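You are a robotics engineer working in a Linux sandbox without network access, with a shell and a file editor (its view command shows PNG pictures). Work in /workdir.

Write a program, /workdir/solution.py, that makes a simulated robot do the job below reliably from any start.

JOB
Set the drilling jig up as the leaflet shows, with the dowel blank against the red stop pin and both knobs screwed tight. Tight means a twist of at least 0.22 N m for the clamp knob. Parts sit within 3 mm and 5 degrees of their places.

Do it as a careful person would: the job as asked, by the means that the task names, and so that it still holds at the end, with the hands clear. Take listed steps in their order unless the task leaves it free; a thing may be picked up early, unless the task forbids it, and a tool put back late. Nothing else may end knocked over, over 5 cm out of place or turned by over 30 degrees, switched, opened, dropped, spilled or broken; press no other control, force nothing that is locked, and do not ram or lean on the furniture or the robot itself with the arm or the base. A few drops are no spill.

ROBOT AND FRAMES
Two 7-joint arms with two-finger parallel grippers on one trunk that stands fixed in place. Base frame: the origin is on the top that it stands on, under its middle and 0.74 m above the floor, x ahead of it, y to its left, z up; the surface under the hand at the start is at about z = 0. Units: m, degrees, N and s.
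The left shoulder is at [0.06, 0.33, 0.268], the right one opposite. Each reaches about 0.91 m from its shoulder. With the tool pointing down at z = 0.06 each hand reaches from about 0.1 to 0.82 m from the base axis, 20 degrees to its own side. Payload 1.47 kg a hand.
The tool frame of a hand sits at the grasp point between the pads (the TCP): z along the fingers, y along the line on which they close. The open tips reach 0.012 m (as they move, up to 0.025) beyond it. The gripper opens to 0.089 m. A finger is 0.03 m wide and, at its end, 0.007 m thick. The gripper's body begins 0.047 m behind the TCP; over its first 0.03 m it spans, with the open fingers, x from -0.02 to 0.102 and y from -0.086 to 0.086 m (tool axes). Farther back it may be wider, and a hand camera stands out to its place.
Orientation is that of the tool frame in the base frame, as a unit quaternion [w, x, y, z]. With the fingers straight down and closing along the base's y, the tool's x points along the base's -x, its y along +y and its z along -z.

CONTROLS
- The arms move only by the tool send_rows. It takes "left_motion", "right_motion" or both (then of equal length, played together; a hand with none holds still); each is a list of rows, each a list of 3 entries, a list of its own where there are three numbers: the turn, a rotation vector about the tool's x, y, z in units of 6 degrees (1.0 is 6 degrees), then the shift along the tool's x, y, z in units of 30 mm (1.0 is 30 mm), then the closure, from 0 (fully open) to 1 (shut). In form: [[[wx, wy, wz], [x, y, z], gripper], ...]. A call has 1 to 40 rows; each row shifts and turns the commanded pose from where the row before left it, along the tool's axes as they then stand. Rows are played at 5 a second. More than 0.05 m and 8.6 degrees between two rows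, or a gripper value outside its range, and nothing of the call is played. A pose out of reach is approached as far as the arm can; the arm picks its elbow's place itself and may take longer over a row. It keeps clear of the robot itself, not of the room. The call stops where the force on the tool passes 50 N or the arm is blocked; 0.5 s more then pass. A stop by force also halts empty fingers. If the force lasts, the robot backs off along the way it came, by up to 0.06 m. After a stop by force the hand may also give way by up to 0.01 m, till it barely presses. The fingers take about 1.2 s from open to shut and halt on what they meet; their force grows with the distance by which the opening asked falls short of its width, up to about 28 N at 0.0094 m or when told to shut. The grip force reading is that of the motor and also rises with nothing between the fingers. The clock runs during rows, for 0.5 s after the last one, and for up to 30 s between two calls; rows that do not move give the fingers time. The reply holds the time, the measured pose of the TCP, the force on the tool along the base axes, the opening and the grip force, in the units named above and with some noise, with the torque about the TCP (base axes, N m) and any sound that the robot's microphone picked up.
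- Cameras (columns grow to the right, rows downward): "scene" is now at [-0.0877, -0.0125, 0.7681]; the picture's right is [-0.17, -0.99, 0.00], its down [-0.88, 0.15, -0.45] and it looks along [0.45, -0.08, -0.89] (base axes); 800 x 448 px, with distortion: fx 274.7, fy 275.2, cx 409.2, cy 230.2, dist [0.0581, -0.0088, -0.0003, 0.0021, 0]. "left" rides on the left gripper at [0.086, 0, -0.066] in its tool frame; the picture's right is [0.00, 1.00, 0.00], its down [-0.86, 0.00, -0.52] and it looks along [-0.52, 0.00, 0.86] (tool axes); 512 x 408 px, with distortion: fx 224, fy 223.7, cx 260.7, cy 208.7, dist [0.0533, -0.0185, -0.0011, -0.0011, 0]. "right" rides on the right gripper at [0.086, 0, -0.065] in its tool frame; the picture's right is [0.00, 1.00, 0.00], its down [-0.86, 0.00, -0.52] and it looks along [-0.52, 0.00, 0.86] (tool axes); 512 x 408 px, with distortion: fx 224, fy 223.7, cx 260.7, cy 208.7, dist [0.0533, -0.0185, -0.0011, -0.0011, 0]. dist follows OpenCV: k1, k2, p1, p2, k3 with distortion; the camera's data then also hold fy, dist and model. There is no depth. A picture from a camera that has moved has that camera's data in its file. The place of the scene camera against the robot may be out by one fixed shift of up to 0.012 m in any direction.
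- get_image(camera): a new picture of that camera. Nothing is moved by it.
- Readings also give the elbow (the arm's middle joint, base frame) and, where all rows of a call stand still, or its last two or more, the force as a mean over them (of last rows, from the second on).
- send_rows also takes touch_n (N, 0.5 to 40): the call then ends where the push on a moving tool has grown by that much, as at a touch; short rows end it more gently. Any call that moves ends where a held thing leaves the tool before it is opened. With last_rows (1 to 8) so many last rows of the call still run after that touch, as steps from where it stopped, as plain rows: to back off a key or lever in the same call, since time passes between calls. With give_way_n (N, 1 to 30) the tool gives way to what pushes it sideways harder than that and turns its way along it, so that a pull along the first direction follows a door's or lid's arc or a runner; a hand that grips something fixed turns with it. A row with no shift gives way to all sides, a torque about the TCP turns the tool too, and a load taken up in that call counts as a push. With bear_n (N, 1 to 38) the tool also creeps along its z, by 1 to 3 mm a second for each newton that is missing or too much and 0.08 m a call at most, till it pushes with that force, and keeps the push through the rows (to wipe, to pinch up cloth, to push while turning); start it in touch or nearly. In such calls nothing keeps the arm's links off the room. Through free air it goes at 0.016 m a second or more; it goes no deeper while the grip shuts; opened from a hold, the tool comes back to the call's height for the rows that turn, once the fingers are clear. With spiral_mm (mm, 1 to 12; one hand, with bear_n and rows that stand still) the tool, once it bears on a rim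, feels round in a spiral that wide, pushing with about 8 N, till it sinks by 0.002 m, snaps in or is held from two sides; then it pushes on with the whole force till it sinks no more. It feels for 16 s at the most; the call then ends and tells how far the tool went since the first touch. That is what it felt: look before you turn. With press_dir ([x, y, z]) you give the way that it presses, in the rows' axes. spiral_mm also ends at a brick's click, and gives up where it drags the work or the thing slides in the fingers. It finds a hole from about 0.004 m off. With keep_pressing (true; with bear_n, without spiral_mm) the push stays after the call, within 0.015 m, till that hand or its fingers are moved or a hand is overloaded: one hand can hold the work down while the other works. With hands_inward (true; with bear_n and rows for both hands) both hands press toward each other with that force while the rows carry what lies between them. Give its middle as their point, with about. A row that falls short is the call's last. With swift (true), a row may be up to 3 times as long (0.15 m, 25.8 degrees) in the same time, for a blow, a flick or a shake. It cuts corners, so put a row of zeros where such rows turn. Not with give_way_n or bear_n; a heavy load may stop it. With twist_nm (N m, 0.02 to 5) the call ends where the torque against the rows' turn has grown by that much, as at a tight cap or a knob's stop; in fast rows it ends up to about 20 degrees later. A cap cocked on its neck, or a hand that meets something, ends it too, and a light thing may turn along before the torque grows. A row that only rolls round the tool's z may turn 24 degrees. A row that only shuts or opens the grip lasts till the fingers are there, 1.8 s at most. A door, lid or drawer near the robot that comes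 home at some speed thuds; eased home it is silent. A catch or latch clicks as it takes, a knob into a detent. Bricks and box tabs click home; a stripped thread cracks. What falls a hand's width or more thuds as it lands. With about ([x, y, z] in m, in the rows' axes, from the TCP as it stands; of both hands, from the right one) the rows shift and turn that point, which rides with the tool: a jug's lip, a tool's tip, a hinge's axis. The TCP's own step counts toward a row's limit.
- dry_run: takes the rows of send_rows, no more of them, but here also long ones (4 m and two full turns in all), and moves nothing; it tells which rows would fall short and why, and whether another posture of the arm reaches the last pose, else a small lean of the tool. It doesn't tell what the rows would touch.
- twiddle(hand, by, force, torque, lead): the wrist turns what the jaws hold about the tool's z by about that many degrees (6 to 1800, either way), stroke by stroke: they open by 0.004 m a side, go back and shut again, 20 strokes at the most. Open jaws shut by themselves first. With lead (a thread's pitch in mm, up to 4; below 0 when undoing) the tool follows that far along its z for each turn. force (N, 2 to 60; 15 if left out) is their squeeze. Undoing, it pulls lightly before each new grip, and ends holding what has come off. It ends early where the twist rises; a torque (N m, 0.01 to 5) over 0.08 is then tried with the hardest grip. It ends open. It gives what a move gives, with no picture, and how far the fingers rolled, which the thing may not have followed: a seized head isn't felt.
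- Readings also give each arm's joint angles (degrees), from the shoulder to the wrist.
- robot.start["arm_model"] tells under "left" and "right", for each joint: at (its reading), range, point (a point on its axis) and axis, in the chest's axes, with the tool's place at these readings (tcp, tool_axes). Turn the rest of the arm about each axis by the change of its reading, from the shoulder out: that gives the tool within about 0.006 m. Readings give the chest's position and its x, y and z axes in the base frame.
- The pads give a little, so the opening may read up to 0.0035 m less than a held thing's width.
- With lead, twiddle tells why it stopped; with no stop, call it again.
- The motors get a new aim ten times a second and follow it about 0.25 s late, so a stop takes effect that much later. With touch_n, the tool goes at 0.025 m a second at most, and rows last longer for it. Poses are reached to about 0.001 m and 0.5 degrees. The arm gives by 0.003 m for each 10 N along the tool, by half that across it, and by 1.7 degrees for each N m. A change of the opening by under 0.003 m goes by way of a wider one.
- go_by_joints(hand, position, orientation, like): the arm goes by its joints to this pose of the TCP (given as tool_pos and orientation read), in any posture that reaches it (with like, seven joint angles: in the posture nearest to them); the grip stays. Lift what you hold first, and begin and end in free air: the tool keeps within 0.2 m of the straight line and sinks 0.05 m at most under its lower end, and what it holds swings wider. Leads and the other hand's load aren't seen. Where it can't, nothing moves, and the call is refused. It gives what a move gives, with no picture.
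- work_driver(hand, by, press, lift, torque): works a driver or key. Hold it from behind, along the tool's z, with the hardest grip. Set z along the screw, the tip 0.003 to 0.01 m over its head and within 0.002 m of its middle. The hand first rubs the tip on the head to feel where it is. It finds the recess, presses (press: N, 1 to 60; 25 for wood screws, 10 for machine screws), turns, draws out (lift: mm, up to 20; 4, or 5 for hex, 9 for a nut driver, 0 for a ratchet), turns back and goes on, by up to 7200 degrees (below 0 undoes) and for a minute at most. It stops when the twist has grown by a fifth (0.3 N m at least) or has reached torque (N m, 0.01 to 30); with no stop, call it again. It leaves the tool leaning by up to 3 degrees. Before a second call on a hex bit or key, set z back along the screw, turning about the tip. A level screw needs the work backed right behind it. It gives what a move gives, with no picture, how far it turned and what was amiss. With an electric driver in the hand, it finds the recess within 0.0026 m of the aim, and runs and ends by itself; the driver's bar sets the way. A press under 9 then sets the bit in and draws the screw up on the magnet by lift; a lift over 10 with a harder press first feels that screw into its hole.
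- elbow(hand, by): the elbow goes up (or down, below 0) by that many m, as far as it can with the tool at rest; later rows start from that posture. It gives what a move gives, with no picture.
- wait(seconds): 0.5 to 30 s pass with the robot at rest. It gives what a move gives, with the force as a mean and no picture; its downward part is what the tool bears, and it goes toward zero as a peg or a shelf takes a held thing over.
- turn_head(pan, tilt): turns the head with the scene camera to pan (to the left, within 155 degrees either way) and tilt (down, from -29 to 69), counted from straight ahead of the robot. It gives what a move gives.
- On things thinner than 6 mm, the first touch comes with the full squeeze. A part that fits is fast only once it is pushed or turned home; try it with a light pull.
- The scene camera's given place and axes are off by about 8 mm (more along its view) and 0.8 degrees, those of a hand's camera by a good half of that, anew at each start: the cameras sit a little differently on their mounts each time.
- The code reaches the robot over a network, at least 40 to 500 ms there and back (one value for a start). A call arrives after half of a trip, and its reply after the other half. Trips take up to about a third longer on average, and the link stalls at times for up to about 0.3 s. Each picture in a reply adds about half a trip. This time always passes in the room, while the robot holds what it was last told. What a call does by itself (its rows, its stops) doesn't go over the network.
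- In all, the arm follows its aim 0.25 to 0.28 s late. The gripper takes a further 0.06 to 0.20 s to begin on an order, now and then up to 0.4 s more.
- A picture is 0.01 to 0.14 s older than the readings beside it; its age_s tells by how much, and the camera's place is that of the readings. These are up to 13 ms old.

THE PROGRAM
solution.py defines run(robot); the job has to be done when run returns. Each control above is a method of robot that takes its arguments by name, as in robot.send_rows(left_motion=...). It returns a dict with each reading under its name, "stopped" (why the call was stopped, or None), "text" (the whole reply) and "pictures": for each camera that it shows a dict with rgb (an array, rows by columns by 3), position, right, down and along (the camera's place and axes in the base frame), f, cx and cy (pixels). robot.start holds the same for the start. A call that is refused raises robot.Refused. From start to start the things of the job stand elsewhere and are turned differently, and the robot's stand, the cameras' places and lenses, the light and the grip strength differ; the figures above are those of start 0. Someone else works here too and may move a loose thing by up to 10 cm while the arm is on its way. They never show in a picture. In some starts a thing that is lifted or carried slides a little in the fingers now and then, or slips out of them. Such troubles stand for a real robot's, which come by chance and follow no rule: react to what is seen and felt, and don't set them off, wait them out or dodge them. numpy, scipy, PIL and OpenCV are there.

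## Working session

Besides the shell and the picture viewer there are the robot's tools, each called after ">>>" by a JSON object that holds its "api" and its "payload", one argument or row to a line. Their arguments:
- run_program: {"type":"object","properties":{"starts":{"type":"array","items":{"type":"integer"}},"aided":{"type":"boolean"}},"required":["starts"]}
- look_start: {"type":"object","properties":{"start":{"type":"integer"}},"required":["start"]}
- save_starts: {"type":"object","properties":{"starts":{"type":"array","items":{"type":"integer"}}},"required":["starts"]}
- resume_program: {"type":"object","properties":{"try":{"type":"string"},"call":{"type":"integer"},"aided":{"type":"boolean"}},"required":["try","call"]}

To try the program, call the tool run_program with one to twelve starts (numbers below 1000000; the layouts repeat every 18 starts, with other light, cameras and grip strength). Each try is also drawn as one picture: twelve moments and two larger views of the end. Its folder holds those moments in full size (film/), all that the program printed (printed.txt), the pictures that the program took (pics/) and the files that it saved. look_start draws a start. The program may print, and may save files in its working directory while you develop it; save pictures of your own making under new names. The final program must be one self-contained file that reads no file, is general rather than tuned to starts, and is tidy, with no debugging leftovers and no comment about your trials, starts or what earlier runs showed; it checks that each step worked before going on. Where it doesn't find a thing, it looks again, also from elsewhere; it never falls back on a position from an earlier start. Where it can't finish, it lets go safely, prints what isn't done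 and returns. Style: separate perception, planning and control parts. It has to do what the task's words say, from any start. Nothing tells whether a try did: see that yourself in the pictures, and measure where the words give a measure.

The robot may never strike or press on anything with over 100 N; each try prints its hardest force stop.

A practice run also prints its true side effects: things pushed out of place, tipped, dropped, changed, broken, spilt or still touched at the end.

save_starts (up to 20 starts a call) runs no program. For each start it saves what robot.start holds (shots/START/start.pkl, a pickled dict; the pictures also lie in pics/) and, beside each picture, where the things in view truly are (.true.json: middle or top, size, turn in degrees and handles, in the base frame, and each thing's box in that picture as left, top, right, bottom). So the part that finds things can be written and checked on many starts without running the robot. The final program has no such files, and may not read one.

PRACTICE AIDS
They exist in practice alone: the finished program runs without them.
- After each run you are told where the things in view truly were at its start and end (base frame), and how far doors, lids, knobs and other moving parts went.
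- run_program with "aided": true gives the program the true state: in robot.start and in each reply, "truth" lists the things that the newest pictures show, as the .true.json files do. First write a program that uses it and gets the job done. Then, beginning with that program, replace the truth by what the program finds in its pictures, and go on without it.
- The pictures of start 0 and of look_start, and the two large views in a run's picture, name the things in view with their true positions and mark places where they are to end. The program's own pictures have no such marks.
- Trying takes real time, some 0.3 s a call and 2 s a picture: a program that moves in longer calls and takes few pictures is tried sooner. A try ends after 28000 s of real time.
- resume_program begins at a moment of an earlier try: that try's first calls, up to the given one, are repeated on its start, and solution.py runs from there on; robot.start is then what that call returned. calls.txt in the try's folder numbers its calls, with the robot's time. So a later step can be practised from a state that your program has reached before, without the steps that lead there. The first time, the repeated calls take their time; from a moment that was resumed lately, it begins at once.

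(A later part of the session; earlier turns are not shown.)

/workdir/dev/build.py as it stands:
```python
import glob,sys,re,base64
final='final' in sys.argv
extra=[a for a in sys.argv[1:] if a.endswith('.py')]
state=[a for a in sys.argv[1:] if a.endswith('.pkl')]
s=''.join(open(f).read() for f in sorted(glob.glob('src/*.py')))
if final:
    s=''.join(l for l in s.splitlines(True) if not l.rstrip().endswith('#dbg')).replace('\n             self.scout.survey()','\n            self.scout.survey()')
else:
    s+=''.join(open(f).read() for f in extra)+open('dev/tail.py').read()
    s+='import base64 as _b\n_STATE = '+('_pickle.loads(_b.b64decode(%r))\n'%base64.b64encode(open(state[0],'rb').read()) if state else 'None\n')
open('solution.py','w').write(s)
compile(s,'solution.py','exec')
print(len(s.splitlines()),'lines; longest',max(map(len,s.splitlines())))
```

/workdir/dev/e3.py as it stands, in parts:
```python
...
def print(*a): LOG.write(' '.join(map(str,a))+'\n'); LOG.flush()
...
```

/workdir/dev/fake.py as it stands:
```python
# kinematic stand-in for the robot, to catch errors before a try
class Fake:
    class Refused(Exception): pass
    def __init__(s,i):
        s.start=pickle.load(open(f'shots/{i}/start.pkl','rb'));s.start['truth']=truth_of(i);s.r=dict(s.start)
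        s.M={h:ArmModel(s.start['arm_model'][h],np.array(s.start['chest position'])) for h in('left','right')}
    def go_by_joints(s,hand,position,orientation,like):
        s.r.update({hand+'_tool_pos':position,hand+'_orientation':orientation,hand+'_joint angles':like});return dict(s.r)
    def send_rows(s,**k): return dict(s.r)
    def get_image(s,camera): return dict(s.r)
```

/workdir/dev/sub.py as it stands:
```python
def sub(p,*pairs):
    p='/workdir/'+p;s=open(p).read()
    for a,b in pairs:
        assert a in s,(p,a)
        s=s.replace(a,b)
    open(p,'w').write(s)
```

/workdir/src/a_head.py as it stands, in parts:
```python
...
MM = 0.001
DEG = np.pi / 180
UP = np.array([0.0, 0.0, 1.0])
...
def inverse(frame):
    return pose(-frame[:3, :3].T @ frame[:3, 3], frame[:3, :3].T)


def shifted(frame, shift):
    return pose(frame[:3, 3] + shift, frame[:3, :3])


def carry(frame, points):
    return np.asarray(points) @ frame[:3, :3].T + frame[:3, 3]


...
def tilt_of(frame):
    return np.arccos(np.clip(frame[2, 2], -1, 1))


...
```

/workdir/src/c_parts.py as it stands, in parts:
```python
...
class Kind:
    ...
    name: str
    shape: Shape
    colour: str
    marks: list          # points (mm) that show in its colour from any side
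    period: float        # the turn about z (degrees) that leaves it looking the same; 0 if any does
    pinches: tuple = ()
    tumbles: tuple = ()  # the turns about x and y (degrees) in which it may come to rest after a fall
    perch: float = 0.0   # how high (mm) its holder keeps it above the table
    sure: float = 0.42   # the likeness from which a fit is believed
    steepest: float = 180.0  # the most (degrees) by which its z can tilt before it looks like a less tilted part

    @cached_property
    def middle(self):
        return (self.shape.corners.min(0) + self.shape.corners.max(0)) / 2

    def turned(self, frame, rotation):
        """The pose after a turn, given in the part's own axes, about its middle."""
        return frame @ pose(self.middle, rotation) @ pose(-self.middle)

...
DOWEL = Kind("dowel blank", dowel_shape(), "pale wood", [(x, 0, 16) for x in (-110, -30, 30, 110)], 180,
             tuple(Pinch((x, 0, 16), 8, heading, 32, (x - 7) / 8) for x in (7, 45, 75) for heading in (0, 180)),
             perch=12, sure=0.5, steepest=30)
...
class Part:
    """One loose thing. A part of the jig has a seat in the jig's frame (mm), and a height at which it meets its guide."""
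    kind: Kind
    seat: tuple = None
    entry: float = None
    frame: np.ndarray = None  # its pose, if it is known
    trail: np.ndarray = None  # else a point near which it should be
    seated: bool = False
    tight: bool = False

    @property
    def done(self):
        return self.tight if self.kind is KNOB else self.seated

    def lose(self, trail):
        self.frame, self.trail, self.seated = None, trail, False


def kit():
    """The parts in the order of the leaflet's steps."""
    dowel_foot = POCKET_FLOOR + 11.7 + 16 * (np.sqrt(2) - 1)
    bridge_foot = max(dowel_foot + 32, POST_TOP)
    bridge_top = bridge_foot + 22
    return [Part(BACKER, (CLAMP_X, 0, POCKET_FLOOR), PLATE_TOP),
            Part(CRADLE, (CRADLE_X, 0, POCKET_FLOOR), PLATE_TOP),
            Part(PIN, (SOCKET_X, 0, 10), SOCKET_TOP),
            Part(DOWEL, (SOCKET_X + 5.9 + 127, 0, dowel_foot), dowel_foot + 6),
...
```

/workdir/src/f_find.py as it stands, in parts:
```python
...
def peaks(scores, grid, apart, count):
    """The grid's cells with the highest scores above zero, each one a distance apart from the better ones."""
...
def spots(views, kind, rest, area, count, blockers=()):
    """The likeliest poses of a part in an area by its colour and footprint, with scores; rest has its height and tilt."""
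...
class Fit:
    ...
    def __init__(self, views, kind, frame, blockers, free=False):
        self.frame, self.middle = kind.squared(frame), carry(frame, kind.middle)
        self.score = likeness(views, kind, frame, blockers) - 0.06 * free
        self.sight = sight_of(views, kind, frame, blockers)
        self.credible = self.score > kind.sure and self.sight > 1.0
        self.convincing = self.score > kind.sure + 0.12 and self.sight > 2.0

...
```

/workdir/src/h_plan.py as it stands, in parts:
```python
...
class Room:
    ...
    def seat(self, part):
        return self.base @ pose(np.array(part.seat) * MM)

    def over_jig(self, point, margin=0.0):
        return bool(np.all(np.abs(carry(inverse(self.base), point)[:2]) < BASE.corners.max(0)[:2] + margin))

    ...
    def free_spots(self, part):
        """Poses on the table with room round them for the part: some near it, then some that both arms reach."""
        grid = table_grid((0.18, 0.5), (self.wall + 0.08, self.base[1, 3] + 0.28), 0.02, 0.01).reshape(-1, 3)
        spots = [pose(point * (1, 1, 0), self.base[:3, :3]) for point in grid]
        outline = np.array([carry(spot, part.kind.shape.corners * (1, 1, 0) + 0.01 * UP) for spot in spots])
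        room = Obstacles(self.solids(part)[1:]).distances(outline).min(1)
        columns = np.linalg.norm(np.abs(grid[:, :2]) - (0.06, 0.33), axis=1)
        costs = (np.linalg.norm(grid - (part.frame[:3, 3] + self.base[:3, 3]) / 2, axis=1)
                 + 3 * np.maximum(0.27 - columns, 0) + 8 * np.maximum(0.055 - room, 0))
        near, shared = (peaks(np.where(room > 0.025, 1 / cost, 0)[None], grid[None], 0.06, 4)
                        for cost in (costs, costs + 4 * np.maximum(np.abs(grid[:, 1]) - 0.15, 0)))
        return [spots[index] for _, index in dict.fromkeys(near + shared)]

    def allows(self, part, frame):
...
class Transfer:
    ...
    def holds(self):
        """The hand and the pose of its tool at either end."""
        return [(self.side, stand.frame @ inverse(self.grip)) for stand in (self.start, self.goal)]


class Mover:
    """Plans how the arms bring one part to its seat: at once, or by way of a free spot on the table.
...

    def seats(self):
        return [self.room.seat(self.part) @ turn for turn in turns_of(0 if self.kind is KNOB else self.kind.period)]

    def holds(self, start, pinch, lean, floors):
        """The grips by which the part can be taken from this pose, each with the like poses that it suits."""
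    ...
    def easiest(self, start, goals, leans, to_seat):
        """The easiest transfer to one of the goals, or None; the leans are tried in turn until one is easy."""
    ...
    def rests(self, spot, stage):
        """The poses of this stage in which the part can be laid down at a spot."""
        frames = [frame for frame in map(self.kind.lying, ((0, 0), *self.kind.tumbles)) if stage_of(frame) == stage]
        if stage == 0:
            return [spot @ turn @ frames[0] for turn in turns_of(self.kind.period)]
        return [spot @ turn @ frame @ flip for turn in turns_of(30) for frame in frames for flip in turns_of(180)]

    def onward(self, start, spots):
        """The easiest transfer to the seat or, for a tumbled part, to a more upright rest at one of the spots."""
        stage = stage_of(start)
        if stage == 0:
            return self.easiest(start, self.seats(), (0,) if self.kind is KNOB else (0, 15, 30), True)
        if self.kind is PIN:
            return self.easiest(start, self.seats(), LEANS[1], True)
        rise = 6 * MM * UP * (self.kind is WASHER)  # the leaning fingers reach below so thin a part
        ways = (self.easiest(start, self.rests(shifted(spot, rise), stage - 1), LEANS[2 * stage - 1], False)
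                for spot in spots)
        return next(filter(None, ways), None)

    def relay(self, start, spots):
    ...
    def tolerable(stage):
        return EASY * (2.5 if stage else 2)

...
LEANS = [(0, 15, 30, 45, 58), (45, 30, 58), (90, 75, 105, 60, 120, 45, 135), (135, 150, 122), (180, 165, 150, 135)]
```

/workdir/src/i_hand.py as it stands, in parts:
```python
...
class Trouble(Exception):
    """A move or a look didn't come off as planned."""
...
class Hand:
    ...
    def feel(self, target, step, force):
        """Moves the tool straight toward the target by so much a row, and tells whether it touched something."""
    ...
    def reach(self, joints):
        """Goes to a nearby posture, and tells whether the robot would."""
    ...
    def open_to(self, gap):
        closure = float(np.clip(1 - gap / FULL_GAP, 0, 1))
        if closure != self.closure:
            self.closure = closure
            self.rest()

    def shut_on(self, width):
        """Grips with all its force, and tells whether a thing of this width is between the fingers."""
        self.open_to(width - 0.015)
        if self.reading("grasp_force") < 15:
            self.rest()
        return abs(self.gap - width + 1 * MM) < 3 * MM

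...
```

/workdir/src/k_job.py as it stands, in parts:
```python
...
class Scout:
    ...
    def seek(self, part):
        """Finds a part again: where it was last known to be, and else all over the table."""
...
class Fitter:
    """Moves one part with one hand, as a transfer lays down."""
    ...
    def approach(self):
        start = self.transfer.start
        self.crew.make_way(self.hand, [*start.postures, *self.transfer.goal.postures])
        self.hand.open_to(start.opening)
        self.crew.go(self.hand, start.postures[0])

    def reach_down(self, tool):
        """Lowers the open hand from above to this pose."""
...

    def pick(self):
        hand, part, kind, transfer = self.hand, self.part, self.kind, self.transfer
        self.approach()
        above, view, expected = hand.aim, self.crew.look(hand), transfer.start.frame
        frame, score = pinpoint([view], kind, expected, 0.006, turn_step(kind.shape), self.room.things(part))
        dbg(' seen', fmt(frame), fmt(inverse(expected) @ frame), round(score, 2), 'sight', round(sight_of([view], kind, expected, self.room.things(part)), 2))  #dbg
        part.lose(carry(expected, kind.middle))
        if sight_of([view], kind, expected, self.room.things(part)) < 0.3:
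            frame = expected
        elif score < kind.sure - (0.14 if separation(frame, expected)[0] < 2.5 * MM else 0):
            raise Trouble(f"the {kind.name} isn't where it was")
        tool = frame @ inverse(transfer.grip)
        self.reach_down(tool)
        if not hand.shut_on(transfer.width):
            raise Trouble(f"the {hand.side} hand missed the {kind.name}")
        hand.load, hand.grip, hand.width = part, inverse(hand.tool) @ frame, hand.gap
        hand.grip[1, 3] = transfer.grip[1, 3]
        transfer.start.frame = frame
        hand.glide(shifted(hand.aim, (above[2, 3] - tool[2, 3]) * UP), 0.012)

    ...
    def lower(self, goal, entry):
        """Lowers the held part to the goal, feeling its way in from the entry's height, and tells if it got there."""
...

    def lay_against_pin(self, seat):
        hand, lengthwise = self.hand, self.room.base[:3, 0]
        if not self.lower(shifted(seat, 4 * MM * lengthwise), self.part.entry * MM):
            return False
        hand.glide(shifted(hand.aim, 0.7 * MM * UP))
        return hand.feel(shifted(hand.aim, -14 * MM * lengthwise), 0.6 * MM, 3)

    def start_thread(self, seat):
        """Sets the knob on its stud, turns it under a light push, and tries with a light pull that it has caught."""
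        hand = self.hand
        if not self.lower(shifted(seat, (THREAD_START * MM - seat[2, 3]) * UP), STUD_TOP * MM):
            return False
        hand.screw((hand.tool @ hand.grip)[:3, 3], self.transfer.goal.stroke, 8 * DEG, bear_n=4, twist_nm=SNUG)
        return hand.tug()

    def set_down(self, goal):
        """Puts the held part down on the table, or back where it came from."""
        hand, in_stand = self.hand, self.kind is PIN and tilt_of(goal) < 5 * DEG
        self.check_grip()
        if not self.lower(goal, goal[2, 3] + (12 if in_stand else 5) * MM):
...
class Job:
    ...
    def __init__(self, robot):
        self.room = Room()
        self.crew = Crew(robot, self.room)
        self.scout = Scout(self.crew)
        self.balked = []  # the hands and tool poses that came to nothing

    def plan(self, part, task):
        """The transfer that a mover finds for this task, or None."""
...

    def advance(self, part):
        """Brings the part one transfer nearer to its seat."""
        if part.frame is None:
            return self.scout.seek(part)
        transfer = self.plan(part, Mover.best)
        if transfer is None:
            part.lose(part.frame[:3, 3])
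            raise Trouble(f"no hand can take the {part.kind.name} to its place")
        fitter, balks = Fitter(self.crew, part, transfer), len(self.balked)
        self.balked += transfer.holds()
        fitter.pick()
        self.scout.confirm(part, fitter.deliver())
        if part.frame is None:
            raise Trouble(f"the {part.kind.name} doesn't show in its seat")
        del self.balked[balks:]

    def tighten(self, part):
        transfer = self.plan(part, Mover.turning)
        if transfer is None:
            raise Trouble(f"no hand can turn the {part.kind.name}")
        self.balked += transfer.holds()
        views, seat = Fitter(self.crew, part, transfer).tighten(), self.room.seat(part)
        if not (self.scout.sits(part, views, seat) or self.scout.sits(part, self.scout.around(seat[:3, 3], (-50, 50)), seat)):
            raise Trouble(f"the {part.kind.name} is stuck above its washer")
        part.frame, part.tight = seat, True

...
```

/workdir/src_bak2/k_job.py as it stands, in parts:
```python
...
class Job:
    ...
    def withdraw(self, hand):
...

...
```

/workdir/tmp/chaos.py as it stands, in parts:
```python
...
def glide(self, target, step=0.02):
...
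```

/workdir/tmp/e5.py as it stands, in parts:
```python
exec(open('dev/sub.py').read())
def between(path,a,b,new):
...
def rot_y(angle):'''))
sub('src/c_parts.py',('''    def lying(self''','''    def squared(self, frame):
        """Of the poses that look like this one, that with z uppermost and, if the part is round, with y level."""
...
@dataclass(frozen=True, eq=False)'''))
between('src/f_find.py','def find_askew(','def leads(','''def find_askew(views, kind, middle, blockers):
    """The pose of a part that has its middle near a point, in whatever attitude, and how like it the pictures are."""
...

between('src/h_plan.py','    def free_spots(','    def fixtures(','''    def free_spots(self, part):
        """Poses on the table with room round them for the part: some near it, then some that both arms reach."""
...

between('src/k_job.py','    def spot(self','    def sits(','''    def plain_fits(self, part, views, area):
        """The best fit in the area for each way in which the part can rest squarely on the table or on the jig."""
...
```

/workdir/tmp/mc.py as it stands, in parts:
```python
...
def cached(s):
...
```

```bash
cd /workdir && cat tmp/s1.py tmp/seekviews.py tmp/v1.py; head -36 tmp/mc_c.txt
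```

```text
exec(open('tmp/seekviews.py').read())
import warnings;warnings.filterwarnings('ignore')
for a in sys.argv[1:]:
    run,n=a.split(':');job,V=load_job(run if '_' in run else '019_start'+run,int(n));room=job.room;sc=job.scout
    p=next(p for p in room.parts if not p.done);V=V[:3];t=time.process_time()
    print('##',a,p.kind.name,len(V))
    sc.follow_pushed(p,V,p.trail)
    f=sc.spot(p,V,[(max(m-0.15,lo),min(m+0.15,hi)) for m,(lo,hi) in zip(p.trail,room.area)])
    key=p.kind.name.split()[-1]
    T={tuple(np.round(np.array(t['centre'])/MM).astype(int).tolist()) for v in V for t in (v.truth or []) if t['name'].endswith(key)}
    print('  ->',f and (np.round(f.middle/MM),'tilt %.0f'%(tilt_of(f.frame)/DEG),bool(f.convincing)),T,'%.0fs'%(time.process_time()-t),flush=True)
exec(open('dev/env.py').read())
def load_job(run,n,upto=None,C=None):
    """room as saved at call n, and the views taken from then on"""
    S=pickle.load(open(f'runs/{run}/state_{n}.pkl','rb'));C=C or load_calls('runs/'+run)
    class Rb:
        start=C[0][2]
        class Refused(Exception): pass
    job=Job(Rb);r=job.room
    r.base,r.wall,r.leaflets,r.doubt=S['base'],S['wall'],S['leaflets'],0.0
    r.holders = [Part(h, frame=S['holders'][k.name]) for k, h in ((PIN, PIN_STAND), (DOWEL, DOWEL_REST)) if k.name in S['holders']]
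    for p,st in zip(r.parts,S['parts']): p.frame,p.seated,p.trail,p.tight=st
    for s,h in job.crew.hands.items(): h.camera.mount,h.closure=S['hands'][s]
    nxt=min([int(f.split('_')[-1][:-4]) for f in glob.glob(f'runs/{run}/state_*.pkl') if int(f.split('_')[-1][:-4])>n]+[len(C)])
    V=[];at=None
    for i,(name,k,rep) in enumerate(C[1:(upto or nxt)+1],1):
        if isinstance(rep,dict):
            job.crew.readings.update({a:b for a,b in rep.items() if a!='pictures'})
            if i==n: at=dict(job.crew.readings)
            if i>n and name=='get_image' and k['camera']!='scene':
                h=job.crew.hands[k['camera']];v=h.view(rep['pictures'][k['camera']],job.crew.other(h));v.n=i;v.truth=rep.get('truth');V.append(v)
    job.crew.readings.update(at)
    return job,V
def crop(v,point,half=0.06,size=300):
    c=v.pixels(np.array([point]))[0];r=max(half*224/np.linalg.norm(v.eye[:3,3]-point),10)
    M=np.array([[size/2/r,0,size/2-c[0]*size/2/r],[0,size/2/r,size/2-c[1]*size/2/r]])
    return cv2.warpAffine(v.rgb.astype(np.uint8),M,(size,size),flags=cv2.INTER_CUBIC),M
def show(rows,path='tmp/v.png'):
    w=max(map(len,rows));z=np.zeros_like(rows[0][0])
    cv2.imwrite(path,np.vstack([np.hstack(r+[z]*(w-len(r))) for r in rows])[...,::-1])
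exec(open('tmp/seekviews.py').read())
rows=[]
for run,n,pt in eval(sys.argv[1]):
    job,V=load_job(run,n);pt=np.array(pt)*MM
    rows.append([crop(v,pt,float(sys.argv[2]),240)[0] for v in V[:3]])
show([sum(rows[i:i+2],[]) for i in range(0,len(rows),2)])
100 washer (0, 90) [ 222. -137.] gap 29 l3/0 l10/32 l3/0 (11s)
101 blank (0, 0) [457. -46.] gap 3 l2/0 (1s)
102 bridge (0, 0) [258. 235.] gap 57 r2/0 (2s)
103 bushing (0, 0) [ 139. -386.] gap 11 r11/30 (3s)
104 washer (0, 0) [157.  79.] gap 57 r3/0 (4s)
105 blank (0, 0) [ 423. -117.] gap 1 l4/15 (4s)
106 bushing (0, 0) [ 147. -223.] gap 2 l2/0 (2s)
107 cradle (0, 90) [ 362. -381.] gap 17 r14/32 r2/0 (1s)
108 backer (180, 0) [435. 215.] gap 56 l9/30 l10/32 l3/0 (4s)
109 bushing (0, 0) [ 136. -304.] gap 5 r9/45 l2/0 (10s)
111 bushing (0, 180) [ 360. -306.] gap 15 r14/58 r4/7 r15/38 r3/0 (8s)
112 pin (0, 90) [ 420. -264.] gap 23 l5/0 l9/32 (9s)
113 blank (0, 0) [486. -26.] gap 1 l2/0 (1s)
114 cradle (90, 0) [ 462. -402.] gap 50 r5/0 l13/60 l2/0 (2s)
115 bushing (0, 180) [  17. -481.] gap 79 r13/58 r15/53 r3/0 (4s)
116 pin (0, 90) [ 407. -405.] gap 13 l9/45 (2s)
117 cradle (0, 90) [ 191. -179.] gap 57 l10/32 l3/0 (1s)
118 bridge (0, 0) [192. 227.] gap 33 r3/0 (1s)
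119 bridge (0, 0) [242. 213.] gap 46 r2/0 (2s)
120 blank (0, 0) [432. -75.] gap 3 l2/0 (1s)
121 pin (0, 90) [ 340. -532.] gap 3 r10/32 (2s)
122 knob (0, 90) [ 427. -246.] gap 27 r13/32 l2/0 (6s)
123 backer (0, 90) [504. 250.] gap 54 l4/0 r11/45 l3/0 (3s)
124 knob (0, 180) [ 440. -315.] gap 2 l11/58 r12/32 l2/0 (7s)
125 bridge (0, 0) [125. 119.] gap 43 r4/0 (2s)
126 blank (0, 0) [463. -12.] gap 0 l7/0 (1s)
127 bushing (0, 0) [  90. -163.] gap 92 l2/0 (5s)
128 washer (0, 90) [  22. -240.] gap 27 l12/32 l2/0 (9s)
129 bushing (0, 180) [ 237. -170.] gap 13 l12/58 l9/53 l2/0 (9s)
130 washer (0, 90) [ 319. -224.] gap 30 r12/32 l2/0 (6s)
131 bushing (0, 0) [ 204. -242.] gap 45 l2/0 (4s)
132 knob (0, 0) [ 450. -254.] gap 56 r2/0 (7s)
133 bushing (0, 0) [ 645. -426.] gap 57 r3/0 (2s)
134 washer (0, 0) [ 272. -290.] gap 0 l3/0 (3s)
135 bushing (0, 83) [125.  -1.] gap 5 l9/37 r10/38 l3/0 (32s)
136 knob (0, 90) [ 544. -364.] gap 81 r4/0 l9/60 l2/0 (18s)
```

```bash
cd /workdir && timeout 300 python3 tmp/mc.py -v 156 2>&1 | cut -c1-260
```

```text
   right [376.2 -358.9 26.5 | 84.7 0.0 180.0] [ -5.  -2.   0. 160.   0.  22. -90.] -> [417.2 -327.6 26.5 | 30.0 0.0 180.0] [  0.   4.   0. 152.   0.  23. -30.] [427.6 -321.6 16.7 | 30.0 -90.0 0.0]
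   right [417.2 -327.6 26.5 | 30.0 0.0 180.0] [  0.   4.   0. 152.   0.  23. -30.] -> [417.2 -327.6 26.5 | 30.0 0.0 180.0] [  0.   4.   0. 152.   0.  23. -30.] [427.6 -321.6 16.7 | 30.0 -90.0 0.0]
   right [417.2 -327.6 26.5 | 30.0 0.0 180.0] [  0.   4.   0. 152.   0.  23. -30.] -> [417.2 -327.6 26.5 | 30.0 0.0 180.0] [  0.   4.   0. 152.   0.  23. -30.] [427.6 -321.6 16.7 | 30.0 -90.0 0.0]
   right [417.2 -327.6 26.5 | 30.0 0.0 180.0] [  0.   4.   0. 152.   0.  23. -30.] -> [417.2 -327.6 26.5 | 30.0 0.0 180.0] [  0.   4.   0. 152.   0.  23. -30.] [427.6 -321.6 16.7 | 30.0 -90.0 0.0]
   right [417.2 -327.6 26.5 | 30.0 0.0 180.0] [  0.   4.   0. 152.   0.  23. -30.] -> [417.2 -327.6 26.5 | 30.0 0.0 180.0] [  0.   4.   0. 152.   0.  23. -30.] [427.6 -321.6 16.7 | 30.0 -90.0 0.0]
   right [417.2 -327.6 26.5 | 30.0 0.0 180.0] [  0.   4.   0. 152.   0.  23. -30.] -> [417.2 -327.6 26.5 | 30.0 0.0 180.0] [  0.   4.   0. 152.   0.  23. -30.] [427.6 -321.6 16.7 | 30.0 -90.0 0.0]
156 knob (0, 90) [ 377. -347.] gap 76 r4/0 r4/0 r4/0 r4/0 r4/0 r4/0 LOOP (32s)
```

```bash
cd /workdir && cat dev/sub.py && cat > tmp/p1.py <<'EOF'
exec(open('dev/sub.py').read())
sub('src/h_plan.py',
('''        near, shared = (peaks(np.where(room > 0.025, 1 / cost, 0)[None], grid[None], 0.06, 4)
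                        for cost in (costs, costs + 4 * np.maximum(np.abs(grid[:, 1]) - 0.15, 0)))
        return [spots[index] for _, index in dict.fromkeys(near + shared)]
''','''        nearest, near, shared = (
            peaks(np.where(room > 0.025, 1 / cost, 0)[None], grid[None], 0.06, count)
            for cost, count in ((np.linalg.norm(grid - carry(part.frame, part.kind.middle), axis=1) + MM, 1), (costs, 4),
                                (costs + 4 * np.maximum(np.abs(grid[:, 1]) - 0.15, 0), 4)))
        return [spots[index] for _, index in dict.fromkeys(near + nearest + shared)]
'''),
('''        ways = (self.easiest(start, self.rests(shifted(spot, rise), stage - 1), LEANS[2 * stage - 1], False)
                for spot in spots)
        return next(filter(None, ways), None)
''','''        ways = []
        for spot in spots:
            if way := self.easiest(start, self.rests(shifted(spot, rise), stage - 1), LEANS[2 * stage - 1], False):
                ways.append(way)
                if way.cost < self.tolerable(stage):
                    break
        return min(ways, key=lambda way: way.cost, default=None)
'''))
sub('src/c_parts.py',
('''    def turned(self, frame, rotation):''','''    def bar(self, frame):
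        """The likeness from which a fit in this pose is believed; few things look like a tumbled part."""
        return self.sure if tilt_of(frame) < 45 * DEG else min(self.sure, 0.42)

    def turned(self, frame, rotation):'''),
('''    sure: float = 0.42   # the likeness from which a fit is believed''','''    sure: float = 0.42   # the likeness from which an upright fit is believed'''))
sub('src/f_find.py',
('''        self.credible = self.score > kind.sure and self.sight > 1.0
        self.convincing = self.score > kind.sure + 0.12 and self.sight > 2.0''','''        self.credible = self.score > kind.bar(frame) and self.sight > 1.0
        self.convincing = self.score > kind.sure + 0.12 and self.sight > 2.0'''))
sub('src/k_job.py',
('''        elif score < kind.sure - (0.14''','''        elif score < kind.bar(frame) - (0.14'''),
('''    def lay_against_pin(self, seat):
        hand, lengthwise = self.hand, self.room.base[:3, 0]
        if not self.lower(shifted(seat, 4 * MM * lengthwise), self.part.entry * MM):
            return False
        hand.glide(shifted(hand.aim, 0.7 * MM * UP))
        return hand.feel(shifted(hand.aim, -14 * MM * lengthwise), 0.6 * MM, 3)
''','''    def lay_against_pin(self, seat):
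        return self.lower(shifted(seat, 4 * MM * self.room.base[:3, 0]), self.part.entry * MM) and self.slide(0.014)

    def slide(self, reach):
        """Slides the dowel along its vees, and tells whether it has met the pin within reach."""
        hand = self.hand
        hand.glide(shifted(hand.aim, 0.7 * MM * UP))
        return hand.feel(shifted(hand.aim, -reach * self.room.base[:3, 0]), 0.6 * MM, 3)

    def push_home(self):
        """Takes hold of the dowel where it lies in the jig, and slides it until it meets the pin."""
        hand, transfer = self.hand, self.transfer
        self.approach()
        self.reach_down(transfer.start.frame @ inverse(transfer.grip))
        if not (hand.shut_on(transfer.width) and self.slide(0.025)):
            raise Trouble(f"the {self.kind.name} doesn't meet the pin")
        hand.open_to(transfer.width + 0.008)
        self.crew.withdraw(hand)
'''),
('''        self.balked = []  # the hands and tool poses that came to nothing
''','''        self.balked = []     # the hands and tool poses that came to nothing
        self.jolted = False  # whether something may have fallen on the dowel
'''),
('''        if part.frame is None:
            return self.scout.seek(part)
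        transfer = self.plan(part, Mover.best)
''','''        if part.frame is None:
            self.jolted |= part.trail is not None and self.room.over_jig(part.trail, 0.04) and self.dowel.seated
            return self.scout.seek(part)
        self.mind_dowel()
        transfer = self.plan(part, Mover.best)
'''),
('''    def tighten(self, part):
        transfer = self.plan(part, Mover.turning)
''','''    @property
    def dowel(self):
        return next(part for part in self.room.parts if part.kind is DOWEL)

    def mind_dowel(self):
        """Pushes a jolted dowel back against the pin, as soon as a hand can get at it and unless it is clamped."""
        if self.jolted and not any(part.tight for part in self.room.parts):
            if transfer := self.plan(self.dowel, Mover.pushing):
                self.balked += transfer.holds()
                Fitter(self.crew, self.dowel, transfer).push_home()
                self.jolted = False

    def tighten(self, part):
        self.mind_dowel()
        transfer = self.plan(part, Mover.turning)
'''))
sub('src/h_plan.py',
('''    def seats(self):''','''    def pushing(self):
        """The easiest way to take hold of the dowel where it lies in the jig, or None."""
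        return self.easiest(self.part.frame, self.seats(), (0, 15), True)

    def seats(self):'''))
EOF
python3 tmp/p1.py && python3 dev/build.py && timeout 500 python3 tmp/mc.py 156 3:3 7:7 145 150 169 2>&1 | cut -c1-260; cat tmp/t5.py
```

```text
def sub(p,*pairs):
    p='/workdir/'+p;s=open(p).read()
    for a,b in pairs:
        assert a in s,(p,a)
        s=s.replace(a,b)
    open(p,'w').write(s)
2382 lines; longest 268
156 knob (0, 90) [ 377. -347.] gap 76 r4/0 r15/32 r3/0 (15s)
3:3 blank (0, 0) [ 511. -225.] gap 2 NONE (16s)
7:7 washer (0, 90) [ 136. -302.] gap 4 NONE (5s)
145 bushing (0, 180) [  67. -170.] gap 81 l10/58 l4/7 l8/25 l2/0 (22s)
150 bushing (0, 180) [250.   5.] gap 0 l12/45 r4/7 r10/53 l2/0 (25s)
169 knob (0, 90) [ 205. -302.] gap 45 l5/15 l9/32 l1/0 (23s)
exec(open('dev/env.py').read());exec(open('dev/fake.py').read())
_d=dbg;dbg=lambda*a:None
KN={'grooved backer':BACKER,'tail cradle':CRADLE,'stop pin':PIN,'dowel blank':DOWEL,'guide bridge':BRIDGE,'drill bushing':BUSHING,'thick washer':WASHER,'clamp knob':KNOB}
def make(s):
    job=Job(Fake(s));room=job.room;V=start_views(job.crew.robot.start)
    b=find_base(V);room.base=upright(round((b[0,3]-0.035)/0.05)*0.05+0.035,round((b[1,3]+0.03)/0.05)*0.05-0.03,0,-90*DEG)
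    room.leaflets=find_leaflets(V);room.wall=find_wall([V[1]],room.base,room.fixtures());room.doubt=0
    for t in truth_of(s):
        f=upright(*t['centre'][:2],t['foot_top_z'][0],t['yaw']*DEG)
        if t['name'] in KN:
            P=[p for p in room.parts if p.kind is KN[t['name']] and p.frame is None]
            if P: P[0].frame=f
        if t['name']=='pin stand': room.holders.append(Part(PIN_STAND,frame=f))
        if t['name']=='single dowel rest': room.holders.append(Part(DOWEL_REST,frame=f))
    return job
def lean(g): return np.arctan2(-g[0,2],-g[2,2])/DEG
if __name__=='__main__':
  for s in map(int,sys.argv[1:]):
    job=make(s);room=job.room;o=[]
    for p in room.parts:
        if p.frame is not None:
            t=time.time();T=job.plan(p,Mover.best)
            o.append('%s:%s'%(p.kind.name.split()[-1][:4],T and '%s%.0f%s%s'%(T.side[0],T.cost,'/%d'%round(lean(T.grip)) if abs(lean(T.grip))>1 else '',('s%.0f'%(T.goal.stroke/DEG) if T.goal.stroke else '') if T.to_seat else 'R'))+('(%.0fs)'%(time.time()-t) if time.time()-t>5 else ''))
        p.frame=room.seat(p)
    print(s,fmt(room.base)[:13],round(room.wall/MM),*o,flush=True)
```

```bash
cd /workdir && cat > tmp/t6.py <<'EOF'
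exec(open('tmp/mc.py').read().split("if __name__=='__main__':\n    for a")[0])
for s in range(18):
    job=cached(s);room=job.room;o=[]
    for n in (4,5,9,10):
        for q in room.parts[:n]: q.frame,q.seated=room.seat(q),True
        T=job.plan(job.dowel,Mover.pushing)
        o.append(T and '%s%.0f x%.0f'%(T.side[0],T.cost,(inverse(room.base)@T.start.frame@inverse(T.grip))[0,3]/MM))
    print(s,o,flush=True)
EOF
(timeout 550 python3 tmp/t6.py 2>&1 | cut -c1-200) & (timeout 550 python3 tmp/t5.py 0 1 2 3 4 5 6 7 8 9 10 11 12 13 14 15 16 17 2>&1 | cut -c1-220 > tmp/t5_out.txt); wait; cat tmp/t5_out.txt
```

```text
0 ['l2 x18', 'l2 x18', 'l2 x18', 'l2 x18']
1 ['l1 x18', 'l1 x18', 'l1 x18', 'l1 x18']
2 ['l1 x18', 'l1 x18', 'l1 x18', 'l1 x18']
3 ['l1 x18', 'l1 x18', 'l1 x18', 'l1 x18']
4 ['l1 x18', 'l1 x18', 'l1 x18', 'l1 x18']
5 ['l1 x18', 'l1 x18', 'l1 x18', 'l1 x18']
6 ['l1 x18', 'l1 x18', 'l1 x18', 'l1 x18']
7 ['l1 x18', 'l1 x18', 'l1 x18', 'l1 x18']
8 ['l1 x18', 'l1 x18', 'l1 x18', 'l1 x18']
9 ['l1 x18', 'l1 x18', 'l1 x18', 'l1 x18']
10 ['l1 x18', 'l1 x18', 'l1 x18', 'l1 x18']
11 ['l1 x18', 'l1 x18', 'l1 x18', 'l1 x18']
12 ['l1 x18', 'l1 x18', 'l1 x18', 'l1 x18']
13 ['l2 x18', 'l2 x18', 'l2 x18', 'l2 x18']
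14 ['l1 x18', 'l1 x18', 'l1 x18', 'l1 x18']
15 ['l1 x18', 'l1 x18', 'l1 x18', 'l1 x18']
16 ['l1 x18', 'l1 x18', 'l1 x18', 'l1 x18']
17 ['l1 x18', 'l1 x18', 'l1 x18', 'l1 x18']
0 [335.0 -80.0  -526 back:l2 crad:l4 pin:r3(15s) blan:l1 brid:r3 bush:l2(9s) bush:r5(6s) wash:r4(5s) wash:l5/15(14s) knob:r2s120(11s) knob:r2s120(7s)
1 [335.0 -30.0  -486 back:l3 crad:r4 pin:l2(18s) blan:l1 brid:l2(6s) bush:l2(8s) bush:l3 wash:l3 wash:l3 knob:r3s120 knob:r2s120
2 [335.0 -80.0  -530 back:l2 crad:l2 pin:l3(5s) blan:l1 brid:l2 bush:r3 wash:l3 wash:r4 knob:r3s120 knob:r3s120
3 [335.0 -130.0 -576 back:l3 crad:l2 pin:r2 blan:l1 brid:r3 bush:r3 bush:l2 wash:r4 wash:l3 knob:r2s120 knob:r3s120
4 [335.0 -30.0  -478 back:l3 crad:l2 pin:l2 blan:l1 brid:r3 bush:r5/15 bush:l2 wash:l3 wash:l6/15 knob:r7/15R knob:r3s120
5 [335.0 -130.0 -582 back:l2 pin:r2 blan:l1 brid:l3 bush:l3 bush:r3 wash:l3 wash:l6/-15 knob:r2s120 knob:r3s120
6 [335.0 -30.0  -484 back:r3 crad:r6/15 pin:r3 blan:l1 brid:r2 bush:l2 bush:l2 wash:r3 wash:l4 knob:r2s120 knob:r6/-15R
7 [335.0 -130.0 -578 back:l2 crad:l3 pin:r2 blan:l1 brid:r3 bush:r3 bush:r6/30(5s) wash:l4 wash:l3 knob:r7s120 knob:r3s120
8 [335.0 -130.0 -576 back:l2 crad:r6/30 pin:r2 blan:l1 brid:l5 bush:l2 bush:r5/15 wash:l5 wash:l3 knob:r5/15R knob:r2s120
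9 [335.0 -30.0  -482 back:l2 crad:l2 pin:r3 blan:l2 brid:r3 bush:l2 bush:l3 wash:l6/15 wash:l3 knob:l2s120 knob:r6s120
10 [335.0 -30.0  -478 back:l2 crad:l2 pin:r3 blan:l1 brid:r3 bush:l2 bush:l3 wash:l4 wash:l3 knob:r7/15R knob:r3s120
11 [335.0 -30.0  -480 back:l2 crad:l3 pin:l3 blan:l1 brid:r2 bush:l2 bush:l2 wash:l3 wash:r3 knob:r3s120 knob:r2s120
12 [285.0 -30.0  -466 back:l2 crad:l4/15 pin:r2 blan:l1 brid:r2 bush:r3 bush:l4 wash:l3 wash:l4 knob:l2s120 knob:r4s120
13 [235.0 -330.0 -778 back:l2 crad:r5 pin:r5 blan:r5 brid:l3 bush:r5/30(6s) bush:r7/30 wash:r6/30(7s) wash:r5 knob:r11s30 knob:r6/15R
14 [335.0 -30.0  -472 back:l2 crad:l2 pin:r1(5s) blan:l1 brid:r2 bush:l3 bush:l2 wash:l6/30 wash:r4 knob:r2s120 knob:r2s120
15 [335.0 -80.0  -524 back:l2 crad:r3 pin:r3 blan:l1 brid:l2 bush:l2 bush:l2 wash:l3 wash:l4 knob:r10s120 knob:r3s120
16 [335.0 -30.0  -480 back:l2 crad:l2 pin:l2(5s) blan:l1 brid:r4 bush:l3 bush:l2 wash:l4 wash:l6/-15 knob:l2s120 knob:r3s120
17 [335.0 -130.0 -580 back:l4 crad:r3 pin:r2 blan:l1 brid:r3 bush:l2 bush:r3 wash:r4 wash:r3 knob:r2s120
```

```bash
cd /workdir && rm -rf src_bak5 && cp -r src src_bak5 && python3 dev/build.py tmp/chaos.py
```

```text
2452 lines; longest 268
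```

>>> {"api": "run_program", "payload": {
  "starts": [308,309,310,311,312,313],
  "aided": true
}}

```text
start 308: the program ran to its end; ended at 1461 s after 575 calls; force stops 0; side effects: none; picture: runs/020_start308/film.png
truly, at the start (base frame, m): grooved backer middle [0.443, 0.137, 0.015], turned -79.0 degrees; tail cradle middle [0.209, -0.143, 0.015], turned -62.0 degrees; stop pin middle [0.456, -0.231, 0.033], turned -100.0 degrees; dowel blank middle [0.46, -0.064, 0.028], turned -98.0 degrees; guide bridge middle [0.503, 0.246, 0.011], turned 94.0 degrees; drill bushing middle [0.255, -0.452, 0.016], turned -5.0 degrees; thick washer middle [0.132, -0.181, 0.004], turned -47.0 degrees; drill bushing middle [0.548, -0.344, 0.016], turned 90.0 degrees; thick washer middle [0.348, -0.319, 0.004], turned -60.0 degrees; clamp knob middle [0.425, -0.355, 0.009], turned -69.0 degrees; clamp knob middle [0.331, -0.394, 0.009], turned 165.0 degrees; drilling jig leaflet middle [0.614, -0.058, 0.133], turned -90.0 degrees; single dowel rest middle [0.46, -0.064, 0.009], turned -98.0 degrees; pin stand middle [0.456, -0.231, 0.008], turned -100.0 degrees
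truly, at the end (base frame, m): grooved backer middle [0.335, -0.034, 0.025], turned 90.0 degrees; tail cradle middle [0.335, -0.187, 0.025], turned -90.0 degrees; stop pin middle [0.335, 0.043, 0.039], turned -147.0 degrees; dowel blank middle [0.335, -0.09, 0.044], turned -90.0 degrees; guide bridge middle [0.335, -0.034, 0.072], turned 90.0 degrees; drill bushing middle [0.335, -0.015, 0.078], turned 70.0 degrees; thick washer middle [0.388, -0.034, 0.087], turned -17.0 degrees; drill bushing middle [0.335, -0.053, 0.078], turned 120.0 degrees; thick washer middle [0.282, -0.033, 0.087], turned -12.0 degrees; clamp knob middle [0.282, -0.034, 0.1], turned -32.0 degrees; clamp knob middle [0.388, -0.034, 0.1], turned -168.0 degrees; thumb nut middle [0.3, 0.321, 0.009], turned -90.0 degrees; small gear middle [0.37, 0.345, 0.02], turned -70.0 degrees
the backer slipped out of the left hand; trying again
the stop pin slipped out of the right hand; trying again
the dowel blank slipped out of the right hand; trying again
the washer slipped out of the right hand; trying again
The jig is set up, and both knobs are tight.

start 309: the program ran to its end; ended at 1322 s after 606 calls; force stops 0; side effects: none; picture: runs/020_start309/film.png
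truly, at the start (base frame, m): grooved backer middle [0.39, 0.154, 0.015], turned -80.0 degrees; tail cradle middle [0.209, -0.14, 0.015], turned -104.0 degrees; stop pin middle [0.459, -0.389, 0.033], turned -91.0 degrees; dowel blank middle [0.45, -0.148, 0.028], turned -90.0 degrees; guide bridge middle [0.211, 0.161, 0.011], turned 103.0 degrees; drill bushing middle [0.329, -0.36, 0.016], turned 48.0 degrees; thick washer middle [0.488, -0.472, 0.004], turned 105.0 degrees; drill bushing middle [0.138, -0.15, 0.016], turned -173.0 degrees; thick washer middle [0.209, -0.265, 0.004], turned 115.0 degrees; clamp knob middle [0.303, -0.494, 0.009], turned 162.0 degrees; clamp knob middle [0.583, -0.486, 0.009], turned 106.0 degrees; drilling jig leaflet middle [0.61, -0.134, 0.133], turned -91.0 degrees; single dowel rest middle [0.45, -0.148, 0.009], turned -90.0 degrees; pin stand middle [0.459, -0.39, 0.008], turned -91.0 degrees; thumb nut middle [0.44, 0.272, 0.009], turned -90.0 degrees
truly, at the end (base frame, m): grooved backer middle [0.335, -0.084, 0.025], turned -90.0 degrees; tail cradle middle [0.335, -0.238, 0.025], turned -90.0 degrees; stop pin middle [0.335, -0.007, 0.039], turned 56.0 degrees; dowel blank middle [0.335, -0.14, 0.044], turned -90.0 degrees; guide bridge middle [0.335, -0.084, 0.072], turned 90.0 degrees; drill bushing middle [0.335, -0.065, 0.078], turned 93.0 degrees; thick washer middle [0.389, -0.084, 0.087], turned 165.0 degrees; drill bushing middle [0.335, -0.104, 0.078], turned 137.0 degrees; thick washer middle [0.283, -0.084, 0.087], turned 134.0 degrees; clamp knob middle [0.282, -0.084, 0.1], turned -154.0 degrees; clamp knob middle [0.388, -0.083, 0.1], turned 145.0 degrees; thumb nut middle [0.3, 0.272, 0.009],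 turned -90.0 degrees; small gear middle [0.37, 0.296, 0.02], turned -70.0 degrees; crank gear middle [0.276, 0.353, 0.032], turned 170.0 degrees; small gear middle [0.37, 0.368, 0.02], turned -90.0 degrees; thumb nut middle [0.44, 0.272, 0.009], turned -90.0 degrees
the backer slipped out of the left hand; trying again
the stop pin slipped out of the right hand; trying again
the drill bushing slipped out of the left hand; trying again
the washer slipped out of the left hand; trying again
The jig is set up, and both knobs are tight.

start 310: the program ran to its end; ended at 1368 s after 643 calls; force stops 0; side effects: none; picture: runs/020_start310/film.png
truly, at the start (base frame, m): grooved backer middle [0.169, 0.009, 0.015], turned 134.0 degrees; tail cradle middle [0.197, -0.139, 0.015], turned -101.0 degrees; stop pin middle [0.382, -0.221, 0.033], turned -80.0 degrees; dowel blank middle [0.455, -0.064, 0.028], turned -92.0 degrees; guide bridge middle [0.275, 0.238, 0.011], turned 37.0 degrees; drill bushing middle [0.569, -0.293, 0.016], turned -102.0 degrees; thick washer middle [0.31, -0.237, 0.004], turned 32.0 degrees; drill bushing middle [0.179, -0.22, 0.016], turned 7.0 degrees; thick washer middle [0.23, -0.393, 0.004], turned -86.0 degrees; clamp knob middle [0.391, -0.426, 0.009], turned -77.0 degrees; clamp knob middle [0.504, -0.309, 0.009], turned -58.0 degrees; drilling jig leaflet middle [0.613, -0.035, 0.133], turned -90.0 degrees; single dowel rest middle [0.455, -0.064, 0.009], turned -92.0 degrees; pin stand middle [0.382, -0.221, 0.008], turned -80.0 degrees
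truly, at the end (base frame, m): grooved backer middle [0.335, 0.017, 0.025], turned 90.0 degrees; tail cradle middle [0.335, -0.137, 0.025], turned -90.0 degrees; stop pin middle [0.335, 0.093, 0.039], turned -65.0 degrees; dowel blank middle [0.335, -0.04, 0.044], turned 90.0 degrees; guide bridge middle [0.336, 0.016, 0.072], turned 90.0 degrees; drill bushing middle [0.336, 0.035, 0.078], turned 3.0 degrees; thick washer middle [0.283, 0.016, 0.087], turned 47.0 degrees; drill bushing middle [0.336, -0.003, 0.078], turned 8.0 degrees; thick washer middle [0.389, 0.016, 0.087], turned -146.0 degrees; clamp knob middle [0.388, 0.016, 0.1], turned -126.0 degrees; clamp knob middle [0.282, 0.016, 0.1], turned -17.0 degrees; thumb nut middle [0.3, 0.371, 0.009], turned -90.0 degrees; small gear middle [0.37, 0.395, 0.02], turned -70.0 degrees; crank gear middle [0.276, 0.453, 0.032], turned 170.0 degrees
the dowel blank slipped out of the left hand; trying again
the guide bridge slipped out of the right hand; trying again
the drill bushing slipped out of the left hand; trying again
The jig is set up, and both knobs are tight.

start 311: the program ran to its end; ended at 1029 s after 404 calls; force stops 0; side effects: none; picture: runs/020_start311/film.png
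truly, at the start (base frame, m): grooved backer middle [0.416, 0.16, 0.015], turned -74.0 degrees; tail cradle middle [0.153, -0.411, 0.015], turned -25.0 degrees; stop pin middle [0.459, -0.268, 0.033], turned -99.0 degrees; dowel blank middle [0.467, -0.04, 0.028], turned -80.0 degrees; guide bridge middle [0.236, 0.143, 0.011], turned -151.0 degrees; drill bushing middle [0.231, -0.29, 0.016], turned -128.0 degrees; thick washer middle [0.226, -0.143, 0.004], turned 13.0 degrees; drill bushing middle [0.519, -0.456, 0.016], turned -163.0 degrees; thick washer middle [0.225, -0.381, 0.004], turned -148.0 degrees; clamp knob middle [0.369, -0.436, 0.009], turned 2.0 degrees; clamp knob middle [0.324, -0.35, 0.009], turned 62.0 degrees; pin stand middle [0.459, -0.268, 0.008], turned -99.0 degrees; single dowel rest middle [0.467, -0.04, 0.009], turned -80.0 degrees; drilling jig leaflet middle [0.617, -0.132, 0.133], turned -90.0 degrees
truly, at the end (base frame, m): grooved backer middle [0.335, -0.083, 0.025], turned 90.0 degrees; tail cradle middle [0.335, -0.238, 0.025], turned -90.0 degrees; stop pin middle [0.335, -0.007, 0.039], turned -132.0 degrees; dowel blank middle [0.335, -0.14, 0.045], turned 90.0 degrees; guide bridge middle [0.335, -0.084, 0.072], turned 90.0 degrees; drill bushing middle [0.209, -0.229, 0.016], turned 166.0 degrees; thick washer middle [0.226, -0.143, 0.004], turned 13.0 degrees; drill bushing middle [0.519, -0.456, 0.016], turned -163.0 degrees; thick washer middle [0.225, -0.381, 0.004], turned -148.0 degrees; clamp knob middle [0.369, -0.436, 0.009], turned 2.0 degrees; clamp knob middle [0.324, -0.35, 0.009], turned 62.0 degrees; thumb nut middle [0.3, 0.271, 0.009], turned -90.0 degrees; small gear middle [0.37, 0.295, 0.02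], turned -70.0 degrees; crank gear middle [0.276, 0.353, 0.032], turned 170.0 degrees; small gear middle [0.37, 0.368, 0.02], turned -90.0 degrees; thumb nut middle [0.44, 0.271, 0.009], turned -90.0 degrees
the left hand missed the backer; trying again
the stop pin slipped out of the right hand; trying again
the dowel blank slipped out of the left hand; trying again
the drill bushing slipped out of the left hand; trying again
the left hand missed the drill bushing; trying again
the right hand missed the drill bushing; trying again
the right hand missed the drill bushing; trying again
the right arm was stopped (right hand): the arm was blocked; the commanded pose is now the measured one; trying again
the right hand missed the drill bushing; trying again
the left hand missed the drill bushing; trying again
DEFEAT too many tries came to nothing
Giving up: too many tries came to nothing.
Not done: drill bushing, drill bushing, washer, washer, clamp knob, clamp knob.

start 312: the program ran to its end; ended at 1806 s after 669 calls; force stops 0; side effects: none; picture: runs/020_start312/film.png
truly, at the start (base frame, m): grooved backer middle [0.447, 0.202, 0.015], turned -108.0 degrees; tail cradle middle [0.464, -0.418, 0.015], turned 78.0 degrees; stop pin middle [0.368, -0.315, 0.033], turned -116.0 degrees; dowel blank middle [0.471, -0.01, 0.028], turned -94.0 degrees; guide bridge middle [0.243, 0.235, 0.011], turned 44.0 degrees; drill bushing middle [0.229, 0.054, 0.016], turned 19.0 degrees; thick washer middle [0.469, -0.21, 0.004], turned -134.0 degrees; drill bushing middle [0.263, -0.231, 0.016], turned -158.0 degrees; thick washer middle [0.261, -0.293, 0.004], turned -2.0 degrees; clamp knob middle [0.361, -0.216, 0.009], turned 98.0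 degrees; clamp knob middle [0.587, -0.299, 0.009], turned 155.0 degrees; single dowel rest middle [0.471, -0.01, 0.009], turned -94.0 degrees; drilling jig leaflet middle [0.617, -0.032, 0.133], turned -90.0 degrees; pin stand middle [0.368, -0.315, 0.008], turned -116.0 degrees; thumb nut middle [0.44, 0.372, 0.009], turned -90.0 degrees; thumb nut middle [0.3, 0.372, 0.009], turned -90.0 degrees
truly, at the end (base frame, m): grooved backer middle [0.335, 0.016, 0.025], turned -90.0 degrees; tail cradle middle [0.335, -0.138, 0.025], turned 90.0 degrees; stop pin middle [0.335, 0.093, 0.039], turned -166.0 degrees; dowel blank middle [0.335, -0.04, 0.045], turned 90.0 degrees; guide bridge middle [0.334, 0.016, 0.072], turned 90.0 degrees; drill bushing middle [0.334, -0.004, 0.078], turned -27.0 degrees; thick washer middle [0.388, 0.017, 0.087], turned -109.0 degrees; drill bushing middle [0.334, 0.035, 0.078], turned -127.0 degrees; thick washer middle [0.283, 0.016, 0.087], turned 13.0 degrees; clamp knob middle [0.181, -0.082, 0.016], turned -179.0 degrees; clamp knob middle [0.587, -0.299, 0.009], turned 155.0 degrees; pin stand middle [0.368, -0.316, 0.008], turned -116.0 degrees; thumb nut middle [0.3, 0.372, 0.009], turned -90.0 degrees; small gear middle [0.37, 0.396, 0.02], turned -70.0 degrees; crank gear middle [0.276, 0.453, 0.032], turned 170.0 degrees
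the stop pin slipped out of the right hand; trying again
the dowel blank slipped out of the left hand; trying again
the washer slipped out of the right hand; trying again
the clamp knob slipped out of the right hand; trying again
the right hand missed the clamp knob; trying again
the clamp knob isn't where it was; trying again
no hand can take the clamp knob to its place; trying again
no hand can take the clamp knob to its place; trying again
the right hand fell short of its place; trying again
DEFEAT too many tries came to nothing
Giving up: too many tries came to nothing.
Not done: clamp knob, clamp knob.

start 313: the program did not end by itself; ended at 44153 s after 5065 calls; force stops 0; side effects: bore stop is still touched; picture: runs/020_start313/film.png
truly, at the start (base frame, m): grooved backer middle [0.43, 0.168, 0.015], turned 72.0 degrees; tail cradle middle [0.308, -0.311, 0.015], turned -64.0 degrees; stop pin middle [0.441, -0.401, 0.033], turned -77.0 degrees; dowel blank middle [0.45, -0.153, 0.028], turned -88.0 degrees; guide bridge middle [0.239, 0.151, 0.011], turned -157.0 degrees; drill bushing middle [0.566, -0.428, 0.016], turned -91.0 degrees; thick washer middle [0.207, -0.31, 0.004], turned 98.0 degrees; thick washer middle [0.184, -0.242, 0.004], turned -53.0 degrees; clamp knob middle [0.318, -0.4, 0.009], turned -152.0 degrees; drilling jig leaflet middle [0.617, -0.132, 0.133], turned -90.0 degrees; pin stand middle [0.441, -0.401, 0.008], turned -77.0 degrees; single dowel rest middle [0.45, -0.153, 0.009], turned -88.0 degrees; thumb nut middle [0.44, 0.271, 0.009], turned -90.0 degrees; small gear middle [0.37, 0.295, 0.02], turned -70.0 degrees
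truly, at the end (base frame, m): grooved backer middle [0.335, -0.084, 0.025], turned 90.0 degrees; tail cradle middle [0.335, -0.237, 0.025], turned -90.0 degrees; stop pin middle [0.179, -0.092, 0.047], turned 175.0 degrees; dowel blank middle [0.45, -0.153, 0.028], turned -88.0 degrees; guide bridge middle [0.239, 0.151, 0.011], turned -157.0 degrees; drill bushing middle [0.566, -0.428, 0.016], turned -91.0 degrees; thick washer middle [0.207, -0.31, 0.004], turned 98.0 degrees; drill bushing middle [0.154, -0.43, 0.016], turned -122.0 degrees; thick washer middle [0.184, -0.242, 0.004], turned -53.0 degrees; clamp knob middle [0.214, -0.422, 0.009], turned -16.0 degrees; clamp knob middle [0.318, -0.4, 0.009], turned -152.0 degrees; single dowel rest middle [0.45, -0.153, 0.009], turned -88.0 degrees; thumb nut middle [0.3, 0.271, 0.009], turned -90.0 degrees; pin stand middle [0.441, -0.401, 0.008], turned -77.0 degrees; drilling jig leaflet middle [0.617, -0.132, 0.133], turned -90.0 degrees; small gear middle [0.37, 0.295, 0.02], turned -70.0 degrees
the backer slipped out of the left hand; trying again
the stop pin slipped out of the right hand; trying again
the left hand fell short of its place; trying again
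```

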